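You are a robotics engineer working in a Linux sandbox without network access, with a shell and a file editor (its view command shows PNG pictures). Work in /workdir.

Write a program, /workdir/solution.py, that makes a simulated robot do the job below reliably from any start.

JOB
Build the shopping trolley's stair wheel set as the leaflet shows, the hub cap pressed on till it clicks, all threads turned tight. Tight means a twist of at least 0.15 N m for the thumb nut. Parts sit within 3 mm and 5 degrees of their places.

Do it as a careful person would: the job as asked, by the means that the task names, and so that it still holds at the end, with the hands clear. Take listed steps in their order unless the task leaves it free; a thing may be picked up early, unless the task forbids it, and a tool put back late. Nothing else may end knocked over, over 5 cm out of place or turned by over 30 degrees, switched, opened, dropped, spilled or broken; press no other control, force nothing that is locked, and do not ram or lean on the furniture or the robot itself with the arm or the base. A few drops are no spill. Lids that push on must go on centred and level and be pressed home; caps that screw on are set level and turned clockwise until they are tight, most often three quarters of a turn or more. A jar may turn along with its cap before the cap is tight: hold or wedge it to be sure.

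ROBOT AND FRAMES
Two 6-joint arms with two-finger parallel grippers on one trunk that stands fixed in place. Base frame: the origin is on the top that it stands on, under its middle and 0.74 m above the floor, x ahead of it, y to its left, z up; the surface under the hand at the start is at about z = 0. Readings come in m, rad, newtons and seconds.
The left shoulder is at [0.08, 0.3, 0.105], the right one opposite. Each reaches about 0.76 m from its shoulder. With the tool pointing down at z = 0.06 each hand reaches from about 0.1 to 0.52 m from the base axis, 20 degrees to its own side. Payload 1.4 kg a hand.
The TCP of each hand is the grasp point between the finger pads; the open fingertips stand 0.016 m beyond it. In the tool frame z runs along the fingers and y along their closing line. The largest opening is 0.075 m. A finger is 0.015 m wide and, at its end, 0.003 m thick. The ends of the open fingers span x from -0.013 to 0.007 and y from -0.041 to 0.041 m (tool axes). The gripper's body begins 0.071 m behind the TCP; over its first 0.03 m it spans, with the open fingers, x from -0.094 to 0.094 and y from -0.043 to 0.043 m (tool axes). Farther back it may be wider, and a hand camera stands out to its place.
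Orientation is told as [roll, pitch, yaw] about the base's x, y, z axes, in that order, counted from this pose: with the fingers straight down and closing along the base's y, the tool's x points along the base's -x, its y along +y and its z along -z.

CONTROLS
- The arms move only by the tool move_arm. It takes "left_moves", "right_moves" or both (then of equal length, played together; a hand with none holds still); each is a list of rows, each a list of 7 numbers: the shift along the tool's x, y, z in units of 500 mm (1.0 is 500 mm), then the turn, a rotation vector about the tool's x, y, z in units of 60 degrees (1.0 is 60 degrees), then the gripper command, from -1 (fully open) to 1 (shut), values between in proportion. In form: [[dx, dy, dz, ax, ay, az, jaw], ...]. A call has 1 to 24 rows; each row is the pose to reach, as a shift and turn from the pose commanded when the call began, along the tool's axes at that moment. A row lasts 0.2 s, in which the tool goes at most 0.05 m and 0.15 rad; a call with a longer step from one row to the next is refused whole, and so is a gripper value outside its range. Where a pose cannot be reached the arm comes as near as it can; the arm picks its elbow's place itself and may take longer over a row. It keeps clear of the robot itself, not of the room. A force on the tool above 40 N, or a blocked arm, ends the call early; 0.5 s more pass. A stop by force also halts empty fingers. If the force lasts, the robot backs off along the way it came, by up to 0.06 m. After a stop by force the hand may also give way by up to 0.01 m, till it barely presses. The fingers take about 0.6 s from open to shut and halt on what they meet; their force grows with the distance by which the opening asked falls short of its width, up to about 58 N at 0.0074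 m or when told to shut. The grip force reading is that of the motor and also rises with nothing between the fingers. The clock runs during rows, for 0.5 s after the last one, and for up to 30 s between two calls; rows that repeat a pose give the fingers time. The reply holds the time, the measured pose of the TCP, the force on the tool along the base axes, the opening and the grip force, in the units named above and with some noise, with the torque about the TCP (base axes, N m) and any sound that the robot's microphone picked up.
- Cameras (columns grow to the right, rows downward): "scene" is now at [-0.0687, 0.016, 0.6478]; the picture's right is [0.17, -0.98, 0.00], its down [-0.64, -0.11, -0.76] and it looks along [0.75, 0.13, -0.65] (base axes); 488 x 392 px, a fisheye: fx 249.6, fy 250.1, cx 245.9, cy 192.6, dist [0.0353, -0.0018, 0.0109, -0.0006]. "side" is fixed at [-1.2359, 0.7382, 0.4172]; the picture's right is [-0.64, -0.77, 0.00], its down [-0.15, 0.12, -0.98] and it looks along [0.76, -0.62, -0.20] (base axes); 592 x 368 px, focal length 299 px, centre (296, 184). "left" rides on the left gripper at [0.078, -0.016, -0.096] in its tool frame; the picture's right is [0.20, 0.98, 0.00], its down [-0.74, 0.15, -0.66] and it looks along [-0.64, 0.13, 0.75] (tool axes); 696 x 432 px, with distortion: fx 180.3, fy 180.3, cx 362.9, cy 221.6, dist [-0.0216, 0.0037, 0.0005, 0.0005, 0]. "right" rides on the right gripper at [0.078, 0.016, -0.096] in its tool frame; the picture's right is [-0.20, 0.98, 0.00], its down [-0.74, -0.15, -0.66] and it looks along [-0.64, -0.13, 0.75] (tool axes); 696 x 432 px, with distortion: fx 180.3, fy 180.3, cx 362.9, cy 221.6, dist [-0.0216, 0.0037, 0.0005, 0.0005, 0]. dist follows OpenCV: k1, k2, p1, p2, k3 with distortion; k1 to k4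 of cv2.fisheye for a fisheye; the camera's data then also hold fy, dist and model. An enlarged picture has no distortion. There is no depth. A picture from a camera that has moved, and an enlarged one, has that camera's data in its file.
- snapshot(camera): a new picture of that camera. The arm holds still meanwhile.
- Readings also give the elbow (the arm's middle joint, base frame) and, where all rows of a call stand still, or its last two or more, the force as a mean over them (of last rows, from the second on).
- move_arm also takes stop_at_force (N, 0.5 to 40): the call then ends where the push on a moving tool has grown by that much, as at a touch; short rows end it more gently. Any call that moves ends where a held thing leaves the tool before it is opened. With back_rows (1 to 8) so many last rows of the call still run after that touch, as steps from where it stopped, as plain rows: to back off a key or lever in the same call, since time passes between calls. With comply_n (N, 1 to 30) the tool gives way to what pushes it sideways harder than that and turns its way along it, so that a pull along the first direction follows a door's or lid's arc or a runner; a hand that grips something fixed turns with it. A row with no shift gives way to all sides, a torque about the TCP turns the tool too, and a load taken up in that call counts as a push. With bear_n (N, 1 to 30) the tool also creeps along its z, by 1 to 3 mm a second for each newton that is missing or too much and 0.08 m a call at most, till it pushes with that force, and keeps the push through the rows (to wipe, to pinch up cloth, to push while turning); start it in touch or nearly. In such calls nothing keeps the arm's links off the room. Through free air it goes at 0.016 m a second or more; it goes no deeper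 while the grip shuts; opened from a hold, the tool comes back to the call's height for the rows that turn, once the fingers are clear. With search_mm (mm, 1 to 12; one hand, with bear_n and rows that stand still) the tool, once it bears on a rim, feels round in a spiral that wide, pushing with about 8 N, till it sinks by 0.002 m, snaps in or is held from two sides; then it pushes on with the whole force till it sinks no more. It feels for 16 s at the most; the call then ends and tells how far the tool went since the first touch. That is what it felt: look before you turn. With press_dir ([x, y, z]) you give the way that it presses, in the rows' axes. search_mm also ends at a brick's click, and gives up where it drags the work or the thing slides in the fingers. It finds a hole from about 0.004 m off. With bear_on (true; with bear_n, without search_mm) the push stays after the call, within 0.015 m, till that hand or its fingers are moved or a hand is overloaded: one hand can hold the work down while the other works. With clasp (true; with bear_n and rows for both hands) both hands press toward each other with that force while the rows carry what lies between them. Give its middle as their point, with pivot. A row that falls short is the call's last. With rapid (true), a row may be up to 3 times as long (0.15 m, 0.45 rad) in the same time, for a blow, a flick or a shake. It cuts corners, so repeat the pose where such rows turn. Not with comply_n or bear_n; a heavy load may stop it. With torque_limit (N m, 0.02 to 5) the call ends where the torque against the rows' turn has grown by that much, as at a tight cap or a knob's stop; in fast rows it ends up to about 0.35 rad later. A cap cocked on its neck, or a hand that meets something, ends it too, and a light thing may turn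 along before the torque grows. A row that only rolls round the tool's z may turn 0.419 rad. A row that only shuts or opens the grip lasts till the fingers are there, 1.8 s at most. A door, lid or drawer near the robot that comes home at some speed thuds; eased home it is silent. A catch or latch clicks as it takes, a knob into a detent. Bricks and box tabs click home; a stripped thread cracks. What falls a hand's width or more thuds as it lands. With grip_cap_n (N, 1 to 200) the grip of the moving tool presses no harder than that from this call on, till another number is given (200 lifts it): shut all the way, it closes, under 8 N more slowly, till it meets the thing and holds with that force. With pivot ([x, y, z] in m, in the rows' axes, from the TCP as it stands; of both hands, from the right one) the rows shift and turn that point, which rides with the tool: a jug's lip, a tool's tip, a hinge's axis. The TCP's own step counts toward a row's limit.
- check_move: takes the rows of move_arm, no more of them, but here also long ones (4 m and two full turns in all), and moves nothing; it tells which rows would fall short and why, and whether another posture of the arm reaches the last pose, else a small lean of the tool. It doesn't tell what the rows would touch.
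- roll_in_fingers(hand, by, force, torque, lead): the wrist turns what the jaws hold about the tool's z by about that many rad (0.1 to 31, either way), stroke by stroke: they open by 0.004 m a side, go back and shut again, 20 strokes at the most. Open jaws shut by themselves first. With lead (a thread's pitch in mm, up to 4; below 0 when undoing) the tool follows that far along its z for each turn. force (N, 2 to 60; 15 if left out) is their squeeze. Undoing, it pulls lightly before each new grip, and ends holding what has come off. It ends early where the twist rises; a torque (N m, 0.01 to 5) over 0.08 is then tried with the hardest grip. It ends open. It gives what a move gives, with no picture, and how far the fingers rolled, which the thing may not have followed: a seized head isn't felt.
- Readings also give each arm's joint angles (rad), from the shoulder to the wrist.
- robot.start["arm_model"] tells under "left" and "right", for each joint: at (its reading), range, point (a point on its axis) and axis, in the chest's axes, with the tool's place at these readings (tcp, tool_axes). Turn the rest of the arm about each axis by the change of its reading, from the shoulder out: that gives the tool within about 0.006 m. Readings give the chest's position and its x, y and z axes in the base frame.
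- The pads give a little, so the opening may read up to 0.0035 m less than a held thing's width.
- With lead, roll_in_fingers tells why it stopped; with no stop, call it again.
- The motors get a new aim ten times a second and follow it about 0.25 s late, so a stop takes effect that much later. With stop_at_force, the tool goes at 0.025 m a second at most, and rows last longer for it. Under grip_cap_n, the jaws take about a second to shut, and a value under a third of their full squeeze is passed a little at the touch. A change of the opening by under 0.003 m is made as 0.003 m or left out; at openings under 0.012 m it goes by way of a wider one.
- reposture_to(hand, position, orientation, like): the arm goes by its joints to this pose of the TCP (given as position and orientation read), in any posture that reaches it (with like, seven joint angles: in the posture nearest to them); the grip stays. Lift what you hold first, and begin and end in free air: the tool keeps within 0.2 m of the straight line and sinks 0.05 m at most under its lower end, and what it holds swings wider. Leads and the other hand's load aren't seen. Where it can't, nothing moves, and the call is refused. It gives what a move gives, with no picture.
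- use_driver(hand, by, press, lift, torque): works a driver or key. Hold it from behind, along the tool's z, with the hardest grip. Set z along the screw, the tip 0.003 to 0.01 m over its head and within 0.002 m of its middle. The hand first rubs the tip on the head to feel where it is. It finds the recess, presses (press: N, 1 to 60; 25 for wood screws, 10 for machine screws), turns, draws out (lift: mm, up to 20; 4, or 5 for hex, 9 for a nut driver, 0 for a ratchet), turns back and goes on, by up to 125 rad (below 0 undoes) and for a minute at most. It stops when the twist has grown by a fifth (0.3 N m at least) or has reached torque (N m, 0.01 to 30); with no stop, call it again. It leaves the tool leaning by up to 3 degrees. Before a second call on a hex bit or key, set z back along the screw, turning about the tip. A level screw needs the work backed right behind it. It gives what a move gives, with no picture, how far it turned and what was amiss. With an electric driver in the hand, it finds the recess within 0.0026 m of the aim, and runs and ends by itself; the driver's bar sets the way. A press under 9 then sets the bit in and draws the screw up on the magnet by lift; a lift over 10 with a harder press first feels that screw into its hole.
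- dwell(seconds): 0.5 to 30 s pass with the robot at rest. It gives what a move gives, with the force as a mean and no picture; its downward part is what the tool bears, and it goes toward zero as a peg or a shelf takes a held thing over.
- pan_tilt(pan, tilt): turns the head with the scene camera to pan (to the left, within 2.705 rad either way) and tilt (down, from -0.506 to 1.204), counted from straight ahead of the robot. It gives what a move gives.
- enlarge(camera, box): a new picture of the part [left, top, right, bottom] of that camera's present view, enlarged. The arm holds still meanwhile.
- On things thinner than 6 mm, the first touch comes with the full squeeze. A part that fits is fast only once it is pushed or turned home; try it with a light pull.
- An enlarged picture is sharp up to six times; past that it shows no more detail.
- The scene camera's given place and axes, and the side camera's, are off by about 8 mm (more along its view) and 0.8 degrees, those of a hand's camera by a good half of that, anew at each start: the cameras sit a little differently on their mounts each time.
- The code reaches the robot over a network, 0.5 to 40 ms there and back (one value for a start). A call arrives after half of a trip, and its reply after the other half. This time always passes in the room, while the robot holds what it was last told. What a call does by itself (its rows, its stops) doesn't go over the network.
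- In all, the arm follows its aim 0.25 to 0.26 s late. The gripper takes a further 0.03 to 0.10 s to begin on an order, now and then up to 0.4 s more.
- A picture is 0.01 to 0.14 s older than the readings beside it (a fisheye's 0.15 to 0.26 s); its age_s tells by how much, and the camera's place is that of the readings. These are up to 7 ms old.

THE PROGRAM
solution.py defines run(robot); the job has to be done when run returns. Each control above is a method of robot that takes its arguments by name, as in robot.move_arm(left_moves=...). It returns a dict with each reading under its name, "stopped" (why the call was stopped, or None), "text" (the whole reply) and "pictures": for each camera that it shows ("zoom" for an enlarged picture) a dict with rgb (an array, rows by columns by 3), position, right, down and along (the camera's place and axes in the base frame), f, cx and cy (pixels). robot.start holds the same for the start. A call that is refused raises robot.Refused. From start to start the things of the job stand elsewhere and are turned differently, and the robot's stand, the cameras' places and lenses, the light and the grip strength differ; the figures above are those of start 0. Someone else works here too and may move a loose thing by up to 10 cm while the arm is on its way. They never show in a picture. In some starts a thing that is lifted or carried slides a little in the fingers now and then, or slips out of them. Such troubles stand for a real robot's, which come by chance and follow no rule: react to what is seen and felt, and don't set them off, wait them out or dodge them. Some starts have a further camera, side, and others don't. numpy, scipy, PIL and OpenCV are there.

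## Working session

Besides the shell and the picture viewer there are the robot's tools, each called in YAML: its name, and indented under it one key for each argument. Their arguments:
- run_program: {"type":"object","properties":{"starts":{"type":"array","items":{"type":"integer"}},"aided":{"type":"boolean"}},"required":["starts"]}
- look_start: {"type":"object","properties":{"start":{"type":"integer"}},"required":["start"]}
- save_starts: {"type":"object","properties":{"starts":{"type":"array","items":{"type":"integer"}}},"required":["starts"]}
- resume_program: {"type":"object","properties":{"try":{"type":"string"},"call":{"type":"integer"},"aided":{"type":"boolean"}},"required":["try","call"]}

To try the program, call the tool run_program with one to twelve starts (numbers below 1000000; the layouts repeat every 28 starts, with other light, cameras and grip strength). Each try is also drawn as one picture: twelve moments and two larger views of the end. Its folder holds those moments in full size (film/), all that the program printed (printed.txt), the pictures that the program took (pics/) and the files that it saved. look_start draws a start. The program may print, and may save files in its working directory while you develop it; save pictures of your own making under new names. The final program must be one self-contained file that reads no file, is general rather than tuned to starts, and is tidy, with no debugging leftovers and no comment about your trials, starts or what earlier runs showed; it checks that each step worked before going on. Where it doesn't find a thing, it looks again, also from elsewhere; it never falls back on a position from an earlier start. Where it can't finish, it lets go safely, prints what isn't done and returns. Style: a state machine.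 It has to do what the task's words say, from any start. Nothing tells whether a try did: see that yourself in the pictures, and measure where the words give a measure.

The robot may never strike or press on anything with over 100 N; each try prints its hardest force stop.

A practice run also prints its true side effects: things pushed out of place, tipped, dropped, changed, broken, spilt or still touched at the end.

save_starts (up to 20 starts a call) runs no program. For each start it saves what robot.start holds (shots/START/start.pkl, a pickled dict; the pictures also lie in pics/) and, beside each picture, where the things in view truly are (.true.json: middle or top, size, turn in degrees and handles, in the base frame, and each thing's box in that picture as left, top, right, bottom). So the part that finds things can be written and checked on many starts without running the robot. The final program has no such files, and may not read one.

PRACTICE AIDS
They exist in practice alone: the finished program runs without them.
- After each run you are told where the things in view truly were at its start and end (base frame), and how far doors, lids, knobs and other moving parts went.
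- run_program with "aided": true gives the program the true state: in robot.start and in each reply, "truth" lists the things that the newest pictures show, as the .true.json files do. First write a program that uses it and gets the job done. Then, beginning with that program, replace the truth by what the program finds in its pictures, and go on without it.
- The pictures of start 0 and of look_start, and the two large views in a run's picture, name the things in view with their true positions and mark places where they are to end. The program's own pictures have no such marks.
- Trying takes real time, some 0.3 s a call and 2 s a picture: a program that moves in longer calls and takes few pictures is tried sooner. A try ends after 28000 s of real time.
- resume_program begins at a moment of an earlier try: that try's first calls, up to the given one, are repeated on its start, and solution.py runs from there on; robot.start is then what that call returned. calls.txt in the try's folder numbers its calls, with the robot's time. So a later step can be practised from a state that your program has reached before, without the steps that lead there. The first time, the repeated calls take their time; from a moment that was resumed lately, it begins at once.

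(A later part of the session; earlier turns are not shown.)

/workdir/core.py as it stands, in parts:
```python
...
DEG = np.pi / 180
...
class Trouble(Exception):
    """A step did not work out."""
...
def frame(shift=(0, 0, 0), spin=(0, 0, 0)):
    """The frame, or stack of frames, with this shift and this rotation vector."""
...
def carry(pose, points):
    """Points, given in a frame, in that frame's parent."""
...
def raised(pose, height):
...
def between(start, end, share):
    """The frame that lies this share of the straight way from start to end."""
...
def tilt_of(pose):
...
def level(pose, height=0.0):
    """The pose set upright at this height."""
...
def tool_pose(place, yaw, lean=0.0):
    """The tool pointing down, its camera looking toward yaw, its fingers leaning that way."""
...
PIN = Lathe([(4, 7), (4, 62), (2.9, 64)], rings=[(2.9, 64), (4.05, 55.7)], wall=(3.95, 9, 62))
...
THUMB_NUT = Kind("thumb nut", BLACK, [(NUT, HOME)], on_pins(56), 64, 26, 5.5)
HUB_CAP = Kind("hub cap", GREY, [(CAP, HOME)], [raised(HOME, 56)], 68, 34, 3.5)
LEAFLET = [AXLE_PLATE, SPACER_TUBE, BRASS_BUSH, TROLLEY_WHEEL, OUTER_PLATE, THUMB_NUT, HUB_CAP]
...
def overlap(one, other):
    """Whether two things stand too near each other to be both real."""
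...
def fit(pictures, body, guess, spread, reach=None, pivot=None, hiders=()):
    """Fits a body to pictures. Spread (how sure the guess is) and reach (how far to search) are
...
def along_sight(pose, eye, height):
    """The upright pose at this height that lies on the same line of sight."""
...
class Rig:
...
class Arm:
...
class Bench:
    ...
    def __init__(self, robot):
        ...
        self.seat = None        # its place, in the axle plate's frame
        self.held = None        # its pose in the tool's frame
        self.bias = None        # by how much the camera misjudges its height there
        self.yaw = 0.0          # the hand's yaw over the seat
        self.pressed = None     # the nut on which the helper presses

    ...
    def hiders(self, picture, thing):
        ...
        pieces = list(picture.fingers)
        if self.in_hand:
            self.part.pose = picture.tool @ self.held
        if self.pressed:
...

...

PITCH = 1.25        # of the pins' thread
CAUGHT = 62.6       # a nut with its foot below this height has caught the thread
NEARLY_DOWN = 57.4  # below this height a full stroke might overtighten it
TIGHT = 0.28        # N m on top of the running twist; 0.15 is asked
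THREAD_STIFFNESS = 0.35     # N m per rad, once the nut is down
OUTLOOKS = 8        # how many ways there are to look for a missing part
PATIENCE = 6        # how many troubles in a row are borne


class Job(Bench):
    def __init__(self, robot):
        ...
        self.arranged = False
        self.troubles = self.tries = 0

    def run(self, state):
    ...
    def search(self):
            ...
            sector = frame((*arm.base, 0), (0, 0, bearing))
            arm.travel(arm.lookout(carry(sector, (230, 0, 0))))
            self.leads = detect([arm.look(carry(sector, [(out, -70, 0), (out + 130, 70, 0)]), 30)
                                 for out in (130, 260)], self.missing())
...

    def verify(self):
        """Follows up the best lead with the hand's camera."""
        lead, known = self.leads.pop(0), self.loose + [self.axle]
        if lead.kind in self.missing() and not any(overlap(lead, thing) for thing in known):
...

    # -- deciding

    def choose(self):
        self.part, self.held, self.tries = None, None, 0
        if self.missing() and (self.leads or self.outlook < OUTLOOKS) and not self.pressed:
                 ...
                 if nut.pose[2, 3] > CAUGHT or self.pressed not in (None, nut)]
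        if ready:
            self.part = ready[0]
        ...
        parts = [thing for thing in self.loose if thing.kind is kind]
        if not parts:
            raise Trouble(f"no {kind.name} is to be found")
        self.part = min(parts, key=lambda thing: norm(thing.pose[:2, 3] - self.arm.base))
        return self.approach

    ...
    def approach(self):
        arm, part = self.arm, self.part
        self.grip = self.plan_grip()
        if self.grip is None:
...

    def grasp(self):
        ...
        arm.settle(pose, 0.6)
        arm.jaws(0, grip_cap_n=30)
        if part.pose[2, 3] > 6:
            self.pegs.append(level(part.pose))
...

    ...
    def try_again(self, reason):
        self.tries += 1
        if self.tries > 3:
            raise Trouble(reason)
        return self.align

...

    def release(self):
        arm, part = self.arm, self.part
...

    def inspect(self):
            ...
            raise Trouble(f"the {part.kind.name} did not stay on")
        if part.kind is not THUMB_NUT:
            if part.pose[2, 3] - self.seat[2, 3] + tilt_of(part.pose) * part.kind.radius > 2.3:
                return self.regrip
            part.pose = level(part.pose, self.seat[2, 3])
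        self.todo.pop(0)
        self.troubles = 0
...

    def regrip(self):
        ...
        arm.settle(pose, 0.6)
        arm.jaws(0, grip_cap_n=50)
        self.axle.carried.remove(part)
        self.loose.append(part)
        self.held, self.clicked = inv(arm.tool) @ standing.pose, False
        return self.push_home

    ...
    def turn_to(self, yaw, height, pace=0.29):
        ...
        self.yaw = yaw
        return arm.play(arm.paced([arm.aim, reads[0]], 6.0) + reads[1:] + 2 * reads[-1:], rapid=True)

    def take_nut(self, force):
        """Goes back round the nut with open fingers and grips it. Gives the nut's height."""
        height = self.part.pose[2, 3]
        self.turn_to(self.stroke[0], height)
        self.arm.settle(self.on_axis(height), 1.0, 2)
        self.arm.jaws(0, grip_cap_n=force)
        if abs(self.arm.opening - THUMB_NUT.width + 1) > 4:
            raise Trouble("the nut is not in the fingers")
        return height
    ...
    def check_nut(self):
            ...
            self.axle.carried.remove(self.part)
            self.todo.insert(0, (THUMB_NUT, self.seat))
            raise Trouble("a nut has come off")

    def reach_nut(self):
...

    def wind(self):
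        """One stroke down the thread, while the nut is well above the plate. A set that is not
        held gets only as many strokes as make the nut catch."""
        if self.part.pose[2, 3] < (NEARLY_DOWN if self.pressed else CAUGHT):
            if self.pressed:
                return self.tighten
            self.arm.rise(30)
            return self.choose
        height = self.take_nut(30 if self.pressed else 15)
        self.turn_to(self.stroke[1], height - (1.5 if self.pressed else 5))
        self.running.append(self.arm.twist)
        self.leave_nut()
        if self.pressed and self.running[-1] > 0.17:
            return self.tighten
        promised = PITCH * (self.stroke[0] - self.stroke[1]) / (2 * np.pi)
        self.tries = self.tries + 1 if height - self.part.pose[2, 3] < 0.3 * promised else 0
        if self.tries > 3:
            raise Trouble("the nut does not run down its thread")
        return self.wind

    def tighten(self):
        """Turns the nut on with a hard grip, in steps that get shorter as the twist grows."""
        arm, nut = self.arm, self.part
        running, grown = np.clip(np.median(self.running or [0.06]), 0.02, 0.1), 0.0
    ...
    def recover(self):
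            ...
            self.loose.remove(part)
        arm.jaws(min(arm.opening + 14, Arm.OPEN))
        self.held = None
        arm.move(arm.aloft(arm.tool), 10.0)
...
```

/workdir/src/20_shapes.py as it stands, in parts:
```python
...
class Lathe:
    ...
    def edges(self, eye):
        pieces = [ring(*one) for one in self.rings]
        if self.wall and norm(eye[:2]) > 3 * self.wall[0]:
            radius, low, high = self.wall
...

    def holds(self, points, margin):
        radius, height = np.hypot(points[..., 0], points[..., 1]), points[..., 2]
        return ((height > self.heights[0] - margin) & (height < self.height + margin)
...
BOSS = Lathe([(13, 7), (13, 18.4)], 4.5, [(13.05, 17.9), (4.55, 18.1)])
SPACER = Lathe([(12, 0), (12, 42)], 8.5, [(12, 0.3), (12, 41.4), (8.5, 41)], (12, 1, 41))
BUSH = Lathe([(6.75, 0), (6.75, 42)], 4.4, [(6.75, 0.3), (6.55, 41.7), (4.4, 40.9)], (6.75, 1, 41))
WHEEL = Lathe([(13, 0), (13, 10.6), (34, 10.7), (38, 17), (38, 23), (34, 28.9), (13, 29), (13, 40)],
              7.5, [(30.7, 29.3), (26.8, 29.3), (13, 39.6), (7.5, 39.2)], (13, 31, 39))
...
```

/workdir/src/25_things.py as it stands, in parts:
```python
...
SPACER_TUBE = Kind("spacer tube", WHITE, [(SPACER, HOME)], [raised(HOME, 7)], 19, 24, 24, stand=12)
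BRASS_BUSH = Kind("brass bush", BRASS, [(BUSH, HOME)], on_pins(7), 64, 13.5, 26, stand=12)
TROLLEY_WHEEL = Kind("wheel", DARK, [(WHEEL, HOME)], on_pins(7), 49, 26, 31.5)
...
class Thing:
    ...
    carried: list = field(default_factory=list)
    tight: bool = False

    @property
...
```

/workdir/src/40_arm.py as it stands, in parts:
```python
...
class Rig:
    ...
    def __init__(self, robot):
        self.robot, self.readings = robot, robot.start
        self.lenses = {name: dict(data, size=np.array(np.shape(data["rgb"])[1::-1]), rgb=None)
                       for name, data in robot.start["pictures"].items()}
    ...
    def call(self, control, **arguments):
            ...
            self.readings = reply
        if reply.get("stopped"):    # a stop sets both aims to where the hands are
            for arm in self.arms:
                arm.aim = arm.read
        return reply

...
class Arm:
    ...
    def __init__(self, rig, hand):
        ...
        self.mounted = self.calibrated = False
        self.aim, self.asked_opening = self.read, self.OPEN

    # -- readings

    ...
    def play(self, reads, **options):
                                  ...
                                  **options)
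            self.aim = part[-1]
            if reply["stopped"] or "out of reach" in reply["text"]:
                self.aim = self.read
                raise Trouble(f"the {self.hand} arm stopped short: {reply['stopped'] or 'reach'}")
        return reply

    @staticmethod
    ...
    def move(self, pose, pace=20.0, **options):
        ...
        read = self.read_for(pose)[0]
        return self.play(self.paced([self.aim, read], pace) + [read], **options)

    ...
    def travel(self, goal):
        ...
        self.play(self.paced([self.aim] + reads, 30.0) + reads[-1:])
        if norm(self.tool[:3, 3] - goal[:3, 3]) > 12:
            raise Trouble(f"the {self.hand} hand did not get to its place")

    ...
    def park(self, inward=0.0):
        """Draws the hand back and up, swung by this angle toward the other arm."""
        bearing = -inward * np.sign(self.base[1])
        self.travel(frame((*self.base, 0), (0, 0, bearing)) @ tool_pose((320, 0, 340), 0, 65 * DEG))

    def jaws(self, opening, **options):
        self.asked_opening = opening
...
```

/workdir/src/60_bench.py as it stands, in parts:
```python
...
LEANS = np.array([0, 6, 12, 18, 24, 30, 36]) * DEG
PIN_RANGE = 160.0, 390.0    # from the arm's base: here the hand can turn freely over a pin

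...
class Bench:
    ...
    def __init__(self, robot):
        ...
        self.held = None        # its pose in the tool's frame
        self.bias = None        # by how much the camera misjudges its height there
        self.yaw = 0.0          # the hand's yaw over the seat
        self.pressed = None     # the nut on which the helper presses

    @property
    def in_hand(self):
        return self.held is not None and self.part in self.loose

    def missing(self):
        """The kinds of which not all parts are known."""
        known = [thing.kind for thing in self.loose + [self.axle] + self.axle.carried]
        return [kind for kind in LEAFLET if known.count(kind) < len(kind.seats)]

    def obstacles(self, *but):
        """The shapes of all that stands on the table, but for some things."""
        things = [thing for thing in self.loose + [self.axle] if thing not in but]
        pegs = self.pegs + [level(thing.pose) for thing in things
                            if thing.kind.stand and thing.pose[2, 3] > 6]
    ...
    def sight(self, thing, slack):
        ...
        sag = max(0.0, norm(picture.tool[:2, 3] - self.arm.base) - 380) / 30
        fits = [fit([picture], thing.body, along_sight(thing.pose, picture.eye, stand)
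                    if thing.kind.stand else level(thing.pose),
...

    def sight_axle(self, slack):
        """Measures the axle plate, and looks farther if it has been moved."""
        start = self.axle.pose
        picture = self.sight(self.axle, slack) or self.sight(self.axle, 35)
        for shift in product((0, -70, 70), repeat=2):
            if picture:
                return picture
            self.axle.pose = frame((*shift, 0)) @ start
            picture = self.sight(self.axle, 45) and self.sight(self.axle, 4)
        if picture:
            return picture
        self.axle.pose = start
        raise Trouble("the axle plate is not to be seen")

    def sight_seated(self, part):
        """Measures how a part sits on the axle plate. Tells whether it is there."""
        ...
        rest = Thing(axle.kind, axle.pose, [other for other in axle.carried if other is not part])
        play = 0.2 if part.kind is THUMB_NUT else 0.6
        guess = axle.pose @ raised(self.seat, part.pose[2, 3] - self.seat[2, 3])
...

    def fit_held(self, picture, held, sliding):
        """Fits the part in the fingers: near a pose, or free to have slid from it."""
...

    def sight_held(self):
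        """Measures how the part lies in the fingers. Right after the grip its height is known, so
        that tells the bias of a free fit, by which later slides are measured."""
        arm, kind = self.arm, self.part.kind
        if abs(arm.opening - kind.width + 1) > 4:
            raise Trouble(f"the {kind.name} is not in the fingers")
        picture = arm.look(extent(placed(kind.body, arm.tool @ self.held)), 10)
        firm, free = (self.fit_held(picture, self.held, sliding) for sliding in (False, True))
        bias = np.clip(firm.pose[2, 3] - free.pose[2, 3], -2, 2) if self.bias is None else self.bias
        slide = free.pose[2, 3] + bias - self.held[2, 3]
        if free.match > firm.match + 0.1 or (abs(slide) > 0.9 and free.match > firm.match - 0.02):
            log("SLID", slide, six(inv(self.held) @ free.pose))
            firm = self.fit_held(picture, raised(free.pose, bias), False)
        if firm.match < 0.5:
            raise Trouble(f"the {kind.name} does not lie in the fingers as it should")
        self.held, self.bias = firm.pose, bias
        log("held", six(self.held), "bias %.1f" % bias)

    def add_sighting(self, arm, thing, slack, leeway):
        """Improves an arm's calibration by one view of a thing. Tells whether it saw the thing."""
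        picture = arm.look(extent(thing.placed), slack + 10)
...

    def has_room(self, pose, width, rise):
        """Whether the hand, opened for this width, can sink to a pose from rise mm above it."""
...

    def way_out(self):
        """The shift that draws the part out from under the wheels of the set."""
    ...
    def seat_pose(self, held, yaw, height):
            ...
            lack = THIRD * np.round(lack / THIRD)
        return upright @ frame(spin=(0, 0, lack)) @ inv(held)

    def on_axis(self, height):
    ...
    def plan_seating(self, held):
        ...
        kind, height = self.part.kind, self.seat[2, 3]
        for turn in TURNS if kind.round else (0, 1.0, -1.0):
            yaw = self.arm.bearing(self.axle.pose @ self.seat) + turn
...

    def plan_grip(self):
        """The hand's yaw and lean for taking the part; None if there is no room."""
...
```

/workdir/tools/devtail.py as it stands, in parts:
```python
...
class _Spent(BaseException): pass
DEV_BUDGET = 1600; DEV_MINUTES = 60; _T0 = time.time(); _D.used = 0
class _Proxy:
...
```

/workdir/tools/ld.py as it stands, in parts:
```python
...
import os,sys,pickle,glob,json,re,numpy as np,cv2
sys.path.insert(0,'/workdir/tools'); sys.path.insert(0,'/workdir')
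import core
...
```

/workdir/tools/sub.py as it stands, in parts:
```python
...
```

```bash
cd /workdir && cp -r src /tmp/src_025 && cat > /tmp/e1.py <<'E'
import sys; sys.path.insert(0,'/workdir/tools')
from sub import *
S,T,A,B,J='src/20_shapes.py','src/25_things.py','src/40_arm.py','src/60_bench.py','src/70_job.py'
# shapes
sub(S,'''SPACER = Lathe([(12, 0), (12, 42)], 8.5, [(12, 0.3), (12, 41.4), (8.5, 41)], (12, 1, 41))
BUSH = Lathe([(6.75, 0), (6.75, 42)], 4.4, [(6.75, 0.3), (6.55, 41.7), (4.4, 40.9)], (6.75, 1, 41))
''','''SPACER = Lathe([(12, 0), (12, 42)], 8.5, [(12.06, 0.3), (11.96, 41.7), (8.53, 41.15)],
               (12.03, 1, 41))
BUSH = Lathe([(7, 0), (7, 42)], 4.5, [(6.98, 0.35), (6.61, 41.8), (4.5, 41.1)], (6.96, 1, 41))
''')
sub(S,'''        pieces = [ring(*one) for one in self.rings]
''','''        pieces = [np.empty((2, 0, 3))] + [ring(*one) for one in self.rings]
''')
sub(S,'''    def holds(self, points, margin):
        radius, height = np.hypot''','''    def blank(self):
        """The same shape without edges: it only hides."""
        return Lathe(np.c_[self.radii, self.heights], self.bore)

    def holds(self, points, margin):
        radius, height = np.hypot''')
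# things
sub(T,'on_pins(7), 64, 13.5, 26','on_pins(7), 64, 14, 26')
sub(T,'''    tight: bool = False
''','''    turned: float = 0.0     # how far a nut has been turned on its pin
    caught: bool = False
    tight: bool = False
''')
sub(T,'''    @property
    def placed(self):
        return placed(self.body, self.pose)
''','''    @property
    def firm_body(self):
        """The body for fine measuring. Wheels have play and nuts run down, so once the outer plate
        is on, only the plates count."""
        if not any(part.kind is OUTER_PLATE for part in self.carried):
            return self.body
        return self.kind.body + [(shape if part.kind is OUTER_PLATE else shape.blank(), place)
                                 for part in self.carried for shape, place in part.placed]

    @property
    def placed(self):
        return placed(self.body, self.pose)
''')
# arm
sub(A,'''        self.robot, self.readings = robot, robot.start
''','''        self.robot, self.readings, self.clicked = robot, robot.start, False
''')
sub(A,'''        if reply.get("stopped"):    # a stop sets both aims to where the hands are
            for arm in self.arms:
                arm.aim = arm.read
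''','''        heard = reply["text"].partition("heard:")[2]
        self.clicked = self.clicked or "snap" in heard or "click" in heard
        if reply.get("stopped"):    # a stop sets both aims to where the hands are
            for arm in self.arms:
                arm.aim, arm.adrift = arm.read, False
''')
sub(A,'''        self.aim, self.asked_opening = self.read, self.OPEN
''','''        self.aim, self.asked_opening = self.read, self.OPEN
        self.adrift = False     # whether the aim is only roughly known
''')
sub(A,'''            self.aim = part[-1]
            if reply["stopped"] or "out of reach" in reply["text"]:
                self.aim = self.read
                raise Trouble(f"the {self.hand} arm stopped short: {reply['stopped'] or 'reach'}")
        return reply
''','''            if reply["stopped"]:
                raise Trouble(reply["stopped"])
            if "out of reach" in reply["text"]:
                self.aim = raised(self.read, -self.push / 0.8 if self.push > 6 else 0)
                self.adrift = True
                raise Trouble(f"the place is out of the {self.hand} arm's reach")
            self.aim = part[-1]
''')
sub(A,'''        return self.play(''','''        self.play(''',0)
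sub(A,'''        if norm(self.tool[:3, 3] - goal[:3, 3]) > 12:
''','''        if norm(self.tool[:3, 3] - goal[:3, 3]) > 15 and not self.adrift:
''')
sub(A,'''        """Draws the hand back and up, swung by this angle toward the other arm."""
        bearing = -inward * np.sign(self.base[1])
        self.travel(frame((*self.base, 0), (0, 0, bearing)) @ tool_pose((320, 0, 340), 0, 65 * DEG))
''','''        """Draws the hand back and up, swung by this angle toward the other arm. An aim that is
        adrift is set anew there."""
        bearing = -inward * np.sign(self.base[1])
        self.travel(frame((*self.base, 0), (0, 0, bearing)) @ tool_pose((320, 0, 340), 0, 65 * DEG))
        if self.adrift:
            aim, self.adrift = self.read, False
            self.rig.call("reposture_to", hand=self.hand, position=self.reading("position").tolist(),
                          orientation=self.reading("orientation").tolist(),
                          like=self.reading("joint angles").tolist())
            self.aim = aim
''')
sub(A,'''    def jaws(self, opening, **options):''','''    def grips(self, kind):
        """Whether the opening is that for a part of this kind; the pads give a little."""
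        return abs(self.opening - kind.width + 1) < 4

    def jaws(self, opening, **options):''')
# bench
sub(B,'''        self.bias = None        # by how much the camera misjudges its height there
        self.yaw = 0.0          # the hand's yaw over the seat
''','''        self.yaw = 0.0          # the hand's yaw over the seat
        self.aside = np.zeros(3)    # how far beside the measured seat the part is to be tried
''')
sub(B,'''        fits = [fit([picture], thing.body, along_sight(''','''        body = thing.body if slack > 10 else thing.firm_body
        fits = [fit([picture], body, along_sight(''')
cut(B,'    def sight_axle(','    def sight_seated(','''    def sight_axle(self, slack):
        """Measures the axle plate, and looks farther if it has been moved. Gives the picture."""
        start, picture = self.axle.pose, self.sight(self.axle, slack)
        for turn, x, y in product((0, 0.7, -0.7), (0, -70, 70), (0, -70, 70)):
            if not picture:
                self.axle.pose = frame((x, y, 0)) @ start @ frame(spin=(0, 0, turn))
                picture = self.sight(self.axle, 40) and self.sight(self.axle, 4)
        if not picture:
            self.axle.pose = start
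            raise Trouble("the axle plate is not to be seen")
        return picture

''')
sub(B,'play = 0.2 if part.kind is THUMB_NUT else 0.6','play = 0.35 if part.kind is THUMB_NUT else 0.6')
cut(B,'    def fit_held(','    def add_sighting(','''    def sight_held(self):
        """Measures how the part lies in the fingers, where it may have slid and tilted."""
        arm, kind = self.arm, self.part.kind
        if not arm.grips(kind):
            raise Trouble(f"the {kind.name} is not in the fingers")
        picture = arm.look(extent(placed(kind.body, arm.tool @ self.held)), 10)
        spread = np.r_[3, 0.5, 3, DEG * np.array([0.7, 5, 0.01 if kind.round else 2])]
        for reach in ([5, 0, 7, 0, 0, 0], [9, 2, 12, 0, 12 * DEG, 0]):
            found = fit([picture], kind.body, picture.tool @ self.held, spread, reach,
                        picture.tool @ frame((0, 0, 10)), self.hiders(picture, self.part))
            if found.match > 0.6:
                break
        if found.match < 0.5:
            raise Trouble(f"the {kind.name} does not lie in the fingers as it should")
        held = inv(picture.tool) @ found.pose
        slid = norm(held[:3, 3] - self.held[:3, 3]) > 1
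        log("SLID" if slid else "held", six(held), "moved", held[:3, 3] - self.held[:3, 3])
        self.held = held if slid else between(self.held, held, 0.6)

''')
cut(B,'    def has_room(','    def way_out(','''    def has_room(self, pose, width, rise, margin=3.0, depth=6.0):
        """Whether the hand, opened for this width, can sink to a pose from rise mm above it, and
        be aimed deeper by depth."""
        arm = self.arm
        hand = carry(pose, Fingers(width + 18).hull())
        if (hand[:, 2].min() < 1.5 or inside(self.obstacles(self.part), hand, margin).any()
                or not arm.reaches(pose) or not arm.reaches(raised(pose, rise))):
            return False
        inward = frame(np.r_[8 * (arm.base - pose[:2, 3]) / norm(arm.base - pose[:2, 3]), -depth])
        return arm.accepts([arm.aloft(pose), raised(pose, rise), pose, inward @ pose])

''')
sub(B,'''        return upright @ frame(spin=(0, 0, lack)) @ inv(held)
''','''        return frame(self.aside) @ upright @ frame(spin=(0, 0, lack)) @ inv(held)
''')
cut(B,'''        for turn in TURNS if kind.round else (0, 1.0, -1.0):''','    def plan_grip(','''        turns = TURNS if kind.round else (0, 1.0, -1.0)
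        for (margin, depth), turn in product([(2, 35), (2, 6), (-1.5, 6)], turns):
            yaw = self.arm.bearing(self.axle.pose @ self.seat) + turn
            if self.has_room(self.seat_pose(held, yaw, height), kind.width,
                             kind.entry + 8 - height, margin, depth):
                return yaw
        return None

''')
sub(B,'PIN_RANGE = 160.0, 390.0','PIN_RANGE = 175.0, 390.0')
E
python3 /tmp/e1.py && grep -n "reply\b" src/70_job.py src/60_bench.py | head
```

```text
src/70_job.py:225:        reply = self.arm.nudge(self.on_axis(self.foot()[1]), 0.6, step)
src/70_job.py:226:        self.clicked = self.clicked or "click" in reply["text"]
```

```bash
cd /workdir && cat > /tmp/e2.py <<'E'
import sys; sys.path.insert(0,'/workdir/tools')
from sub import *
T,J='src/25_things.py','src/70_job.py'
sub(T,'68, 34, 3.5)','68, 34, 5)')
cut(J,'PITCH = 1.25','TIGHT = ','''PITCH = 1.25        # of the pins' thread
THREAD_START = 63.3     # the height of a nut's foot as it stands on its pin
CAUGHT = 62.4       # a nut with its foot below this height has caught the thread
NEARLY_DOWN = 57.0  # below this height a full stroke might overtighten it
''')
sub(J,'''PATIENCE = 6        # how many troubles in a row are borne
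''','''PATIENCE = 6        # how many troubles in a row are borne
# Where a part is tried, one place after the other: along the camera's view, and across it.
TRIALS = [(0, 0), (0, 0), (-1.3, 0), (1.3, 0), (0, 1.2), (0, -1.2), (-2.6, 0), (2.6, 0)]
''')
sub(J,'''        self.troubles = self.tries = 0
''','''        self.engaged = False        # whether the held part is already on its pin
        self.troubles = self.tries = self.regrips = 0
''')
cut(J,'        lead, known = self.leads.pop(0)','    # -- deciding','''        arm, lead, known = self.arm, self.leads.pop(0), self.loose + [self.axle]
        if lead.kind not in self.missing() or any(overlap(lead, thing) for thing in known):
            return self.choose
        self.leads = [other for other in self.leads
                      if other.kind is not lead.kind or not overlap(other, lead)]
        arm.asked_opening, lookout = Arm.OPEN, arm.lookout(lead.pose[:3, 3])
        if arm.accepts([lookout]):
            arm.travel(lookout)
            if (self.sight(lead, 24) and self.sight(lead, 3)
                    and not any(overlap(lead, thing) for thing in known)):
                self.loose.append(lead)
        log("verified", lead in self.loose, lead.kind.name, truth_of(self, lead))
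        return self.choose

''')
sub(J,'''            arm.travel(arm.lookout(carry(sector, (230, 0, 0))))
''','''            arm.travel(arm.lookout(carry(sector, (250, 0, 0))))
''')
cut(J,'        self.part, self.held, self.tries = None, None, 0','        if ready:','''        self.part, self.held, self.tries, self.regrips = None, None, 0, 0
        self.aside = np.zeros(3)
        if self.arm.adrift:
            self.arm.park()
        if self.missing() and (self.leads or self.outlook < OUTLOOKS) and not self.pressed:
            return self.verify if self.leads else self.search
        self.leads = []
        slack = self.slack_nuts()
        ready = [nut for nut in slack if not nut.caught or self.pressed not in (None, nut)]
''')
sub(J,'''        if not parts:
            raise Trouble''','''        if not parts:
            self.outlook = 0
            raise Trouble''')
cut(J,'        arm.jaws(0, grip_cap_n=30)\n        if part.pose[2, 3] > 6:','    def release(','''        arm.jaws(0, grip_cap_n=30 if part.kind is THUMB_NUT else 50)
        if not arm.grips(part.kind):
            raise Trouble(f"the fingers missed the {part.kind.name}")
        if part.pose[2, 3] > 6:
            self.pegs.append(level(part.pose))
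        aside, self.held = self.way_out(), inv(arm.tool) @ part.pose
        self.held[1, 3] = 0     # the fingers centre what they take
        if aside.any():
            arm.move(frame((*aside, 2)) @ arm.tool, 6.0)
        arm.move(raised(arm.tool, 35), 6.0)
        self.sight_held()
        return self.bring

    def bring(self):
        kind = self.part.kind
        if kind is THUMB_NUT:
            self.stroke = self.plan_stroke()
        yaw = self.stroke[0] if kind is THUMB_NUT else self.plan_seating(self.held)
        if yaw is None:
            raise Trouble(f"there is no room to put the {kind.name} on")
        self.yaw = yaw
        self.arm.travel(self.on_axis(max(kind.entry, PIN.height) + 12))
        self.sight_held()
        self.sight_axle(8)
        return self.align

    def align(self):
        """Brings the part's foot right over its seat, by the hand's camera."""
        arm, hover = self.arm, self.part.kind.entry + 3
        self.aside = carry(frame(spin=(0, 0, self.yaw)), (*TRIALS[self.tries], 0))

        def stands_right(within):
            off, height = self.foot()
            return off < within and height < hover + 1.5 and tilt_of(arm.tool @ self.held) < 2 * DEG

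        for attempt in range(25):
            if stands_right(0.7 + 0.03 * attempt):
                self.sight_held()
                if stands_right(0.9 + 0.03 * attempt):
                    return self.enter
            off, height = self.foot()
            arm.nudge(self.on_axis(max(hover, height - (15 if off < 3 else 0))), 0.8)
            self.sight_axle(2)
        raise Trouble("the part does not come over its seat")

    def sink(self, step):
        """Lowers the aim by a step, keeping the part on its axis."""
        self.arm.nudge(self.on_axis(self.foot()[1]), 0.6, step)

    def enter(self):
        """Lowers the part until it is on its pin or stands on it."""
        arm, kind = self.arm, self.part.kind
        free, self.rig.clicked = max(arm.push, 0), False
        for _ in range(10):
            if self.foot()[1] < kind.entry - 3 or arm.push > free + 6:
                break
            self.sink(2.5)
        if kind is THUMB_NUT:
            return self.catch_thread if abs(self.foot()[1] - kind.entry) < 3 else self.back_off
        return self.push_home if self.foot()[1] < kind.entry - 3 else self.back_off

    def back_off(self):
        """Lifts a part that has missed its pin, to try it again."""
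        arm, kind = self.arm, self.part.kind
        self.engaged, self.tries = False, self.tries + 1
        arm.relieve()
        arm.nudge(self.on_axis(max(self.foot()[1], kind.entry) + 4))
        self.sight_held()
        self.sight_axle(2)
        if self.tries >= len(TRIALS):
            raise Trouble(f"the {kind.name} does not go on")
        return self.bring if kind is THUMB_NUT else self.align

    def push_home(self):
        """Pushes the part down: lightly once it is about home, firmly where it sticks, and the cap
        until it clicks. It ends where the part gives way in the fingers."""
        arm, snaps, self.engaged = self.arm, self.part.kind is HUB_CAP, True
        for _ in range(30):
            off, height = self.foot()
            left = height - self.seat[2, 3]
            enough = 35 if snaps else 30 if left > 1.5 or self.regrips else 10
            if (snaps and self.rig.clicked) or arm.push > enough or left < -3.5 or off > 5:
                break
            self.sink(8 if left > 8 and arm.push < 12 else 4)
        arm.relieve()
        return self.release

    def catch_thread(self):
        """Turns the nut once while pressing lightly, and checks that it has stayed on its pin."""
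        self.engaged = True
        self.turn_to(self.stroke[1], self.foot()[1] - 4, 0.146)
        self.arm.relieve()
        self.sight_axle(6)
        self.sight_held()
        self.aside = np.zeros(3)
        off, height = self.foot()
        if off > 2.5 or abs(height - THREAD_START) > 2.5:
            return self.back_off
        self.part.turned = self.stroke[0] - self.stroke[1]
        return self.release

''')
sub(J,'''        self.held = None
        self.loose.remove(part)
        self.axle.carried.append(part)
''','''        self.held, self.engaged = None, False
        self.loose.remove(part)
        self.axle.carried.append(part)
''')
cut(J,'        if part.kind is not THUMB_NUT:\n            if part.pose[2, 3] - self.seat','        self.todo.pop(0)','''        high = part.pose[2, 3] - self.seat[2, 3] + tilt_of(part.pose) * part.kind.radius
        if part.kind is not THUMB_NUT and (high > 2.3 or (part.kind is HUB_CAP
                                                          and not self.rig.clicked)):
            return self.regrip
        if part.kind is OUTER_PLATE:
            part.pose = self.seat
''')
sub(J,'''        self.tries += 1
        if self.tries > 5:
            print(f"The {part.kind.name} does not go home.")''','''        self.regrips += 1
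        if self.regrips > 4:
            print(f"The {part.kind.name} does not go home.")''')
sub(J,'''        self.held, self.clicked = inv(arm.tool) @ standing.pose, False
        return self.push_home''','''        self.held, self.aside = inv(arm.tool) @ standing.pose, np.zeros(3)
        return self.push_home''')
sub(J,'''        arm.jaws(0, grip_cap_n=50)
        self.axle.carried.remove(part)''','''        arm.jaws(0, grip_cap_n=58)
        self.axle.carried.remove(part)''')
sub(J,'        return arm.play(arm.paced([arm.aim, reads[0]]','        arm.play(arm.paced([arm.aim, reads[0]]')
sub(J,'''        height = self.part.pose[2, 3]
        self.turn_to(self.stroke[0], height)''','''        height = np.clip(self.part.pose[2, 3], self.seat[2, 3], THREAD_START)
        self.turn_to(self.stroke[0], height)''')
sub(J,'''        if abs(self.arm.opening - THUMB_NUT.width + 1) > 4:
''','''        if not self.arm.grips(THUMB_NUT):
''')
sub(J,'''            self.todo.insert(0, (THUMB_NUT, self.seat))
''','''            self.todo.insert(0, (THUMB_NUT, self.seat))
            self.outlook = 0
''')
cut(J,'    def wind(self):','    def tighten(','''    def wind(self):
        """One stroke down the thread, while the nut is well above the plate. A set that is not
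        held gets only as many strokes as make the nut catch."""
        nut, angle = self.part, self.stroke[0] - self.stroke[1]
        nut.caught = nut.caught or (nut.turned > 2.5 * np.pi and nut.pose[2, 3] < CAUGHT)
        if nut.caught and not self.pressed:
            self.arm.rise(30)
            return self.choose
        reckoned = THREAD_START - PITCH * nut.turned / (2 * np.pi)
        if nut.caught and max(reckoned, nut.pose[2, 3] - 1.5) < NEARLY_DOWN:
            return self.tighten
        self.tries += angle
        if self.tries > (50 if nut.caught else 20):
            raise Trouble("the nut does not run down its thread")
        height = self.take_nut(30 if nut.caught else 15)
        self.turn_to(self.stroke[1], height - (1.5 if nut.caught else 5))
        nut.turned += angle
        self.running.append(self.arm.twist)
        self.leave_nut()
        log("NUT %.1f %.1f" % (reckoned - PITCH * angle / 2 / np.pi, nut.pose[2, 3]))
        return self.tighten if nut.caught and self.running[-1] > 0.17 else self.wind

''')
cut(J,'        arm, part = self.arm, self.part\n        self.outlook, self.tries = 0, 0','        arm.jaws(min(arm.opening + 14, Arm.OPEN))\n        self.held = None','''        arm, part, self.tries = self.arm, self.part, 0
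        if not arm.calibrated:
            return self.survey
        arm.relieve()
        if self.in_hand and arm.grips(part.kind):
            if self.engaged:
                return self.release
            arm.move(arm.aloft(arm.tool), 8.0)
            return self.bring
        if self.in_hand:
            self.loose.remove(part)
        if part:
            self.outlook = 0
''')
sub(J,'''        self.held = None
        arm.move(arm.aloft(arm.tool), 10.0)''','''        self.held, self.engaged = None, False
        arm.move(arm.aloft(arm.tool), 10.0)''')
sub(J,'''        if self.in_hand:
            others = KDTree''','''        if self.in_hand and not self.engaged:
            others = KDTree''')
sub(J,'''            self.todo.insert(0, (THUMB_NUT, self.seat))
            self.outlook = 0
''','''            self.todo.insert(0, (THUMB_NUT, self.seat))
''')
E
python3 /tmp/e2.py && python3 tools/build.py && python3 -m pyflakes core.py 2>/dev/null | head; grep -n "tries" src/70_job.py
```

```text
26:        self.troubles = self.tries = self.regrips = 0
135:        self.part, self.held, self.tries, self.regrips = None, None, 0, 0
215:        self.aside = carry(frame(spin=(0, 0, self.yaw)), (*TRIALS[self.tries], 0))
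250:        self.engaged, self.tries = False, self.tries + 1
255:        if self.tries >= len(TRIALS):
384:        self.tries += angle
385:        if self.tries > (50 if nut.caught else 20):
512:        arm, part, self.tries = self.arm, self.part, 0
```

```bash
cd /workdir && python3 - <<'E'
import sys; sys.path.insert(0,'/workdir/tools')
from sub import *
J='src/70_job.py'
sub(J,'''        self.tries += angle
        if self.tries > (50 if nut.caught else 20):''','''        if len(self.running) * angle > (50 if nut.caught else 20):''')
E
cat > /tmp/x_anchor.py <<'E'
def run(robot):
    P=_Proxy(robot); rig=Rig(P); arm=rig.arms[0]
    def show(t): print(t, six(inv(arm.aim)@arm.read), arm.adrift)
    for a in rig.arms: a.park()
    show("park")
    for k in range(3):
        try: arm.travel(arm.lookout(np.array([40.,-200,0])))
        except Trouble as e: print(e)
        show("stopped")
        arm.travel(tool_pose((330,300,110),0)); show("free adrift")
        arm.park(); show("parked")
        arm.travel(tool_pose((330,300,110),0)); show("free")
E
python3 tools/build.py dev /tmp/x_anchor.py
```

```text
(no output)
```

run_program:
  starts: [57]
  aided: true

```text
start 57: the program ran to its end; ended at 60 s after 17 calls; force stops 0; side effects: none; picture: runs/026_start57/film.png
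truly, at the start (base frame, m): axle plate middle [0.242, 0.314, 0.032], turned -98.0 degrees; spacer tube middle [0.13, -0.002, 0.033], turned 162.0 degrees; brass bush middle [0.175, 0.141, 0.033], turned 162.0 degrees; trolley wheel middle [0.164, 0.472, 0.02], turned 146.0 degrees; brass bush middle [0.161, 0.095, 0.033], turned 162.0 degrees; trolley wheel middle [0.277, 0.491, 0.02], turned -177.0 degrees; brass bush middle [0.146, 0.049, 0.033], turned 162.0 degrees; trolley wheel middle [0.291, 0.599, 0.02], turned 167.0 degrees; outer plate middle [0.316, 0.123, 0.01], turned -82.0 degrees; thumb nut middle [0.359, 0.464, 0.009], turned 173.0 degrees; thumb nut middle [0.351, 0.328, 0.009], turned -150.0 degrees; thumb nut middle [0.332, 0.419, 0.009], turned -167.0 degrees; hub cap middle [0.475, 0.034, 0.008], turned -172.0 degrees; centre post middle [0.42, -0.305, 0.04], turned 180.0 degrees; flan mould middle [0.35, -0.26, 0.025], turned 180.0 degrees; carrying knob middle [0.43, -0.22, 0.011], turned -180.0 degrees
truly, at the end (base frame, m): axle plate middle [0.242, 0.314, 0.032], turned -98.0 degrees; spacer tube middle [0.13, -0.002, 0.033], turned 162.0 degrees; brass bush middle [0.175, 0.141, 0.033], turned 162.0 degrees; trolley wheel middle [0.164, 0.472, 0.02], turned 146.0 degrees; brass bush middle [0.161, 0.095, 0.033], turned 162.0 degrees; trolley wheel middle [0.277, 0.491, 0.02], turned -177.0 degrees; brass bush middle [0.146, 0.049, 0.033], turned 162.0 degrees; trolley wheel middle [0.291, 0.599, 0.02], turned 167.0 degrees; outer plate middle [0.316, 0.123, 0.01], turned -82.0 degrees; thumb nut middle [0.359, 0.464, 0.009], turned 173.0 degrees; thumb nut middle [0.351, 0.328, 0.009], turned -150.0 degrees; thumb nut middle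 [0.332, 0.419, 0.009], turned -167.0 degrees; hub cap middle [0.475, 0.034, 0.008], turned -172.0 degrees; leaflet middle [0.578, 0.299, 0.133], turned -97.0 degrees; centre post middle [0.42, -0.305, 0.04], turned 180.0 degrees; flan mould middle [0.35, -0.26, 0.025], turned 180.0 degrees
park [ 0.26  0.    0.02  0.01  0.1  -0.05] False
the place is out of the left arm's reach
stopped [-0.  0. -0.  0.  0. -0.] True
free adrift [ 2.86 -0.2   1.9  -0.53  0.18  0.92] True
parked [ 0.09  0.1   0.05  0.   -0.    0.  ] False
free [-0.73  0.1  -5.36 -0.29 -0.1  -0.  ] False
the place is out of the left arm's reach
stopped [ 0. -0.  0. -0. -0.  0.] True
free adrift [ 0.88 -7.8   0.47 -0.26  0.82  1.43] True
parked [ 0.09  0.1   0.04 -0.1   0.   -0.05] False
free [-0.89 -0.2  -1.36  0.11 -0.38  0.29] False
the place is out of the left arm's reach
stopped [ 0. -0.  0.  0.  0. -0.] True
free adrift [ 2.22 -5.9   4.29 -0.31  0.7   0.92] True
parked [ 0.09  0.1   0.05  0.   -0.    0.  ] False
free [-0.97 -0.3  -2.86 -0.23 -0.38  0.17] False
```

```bash
cd /workdir && sed -i 's/DEV_MINUTES = 60/DEV_MINUTES = 100/' tools/devtail.py && python3 tools/build.py dev && python3 -c "import solution" && df -h /workdir | tail -1
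```

```text
/dev/vda        252G  3.4G   78G   5% /
```

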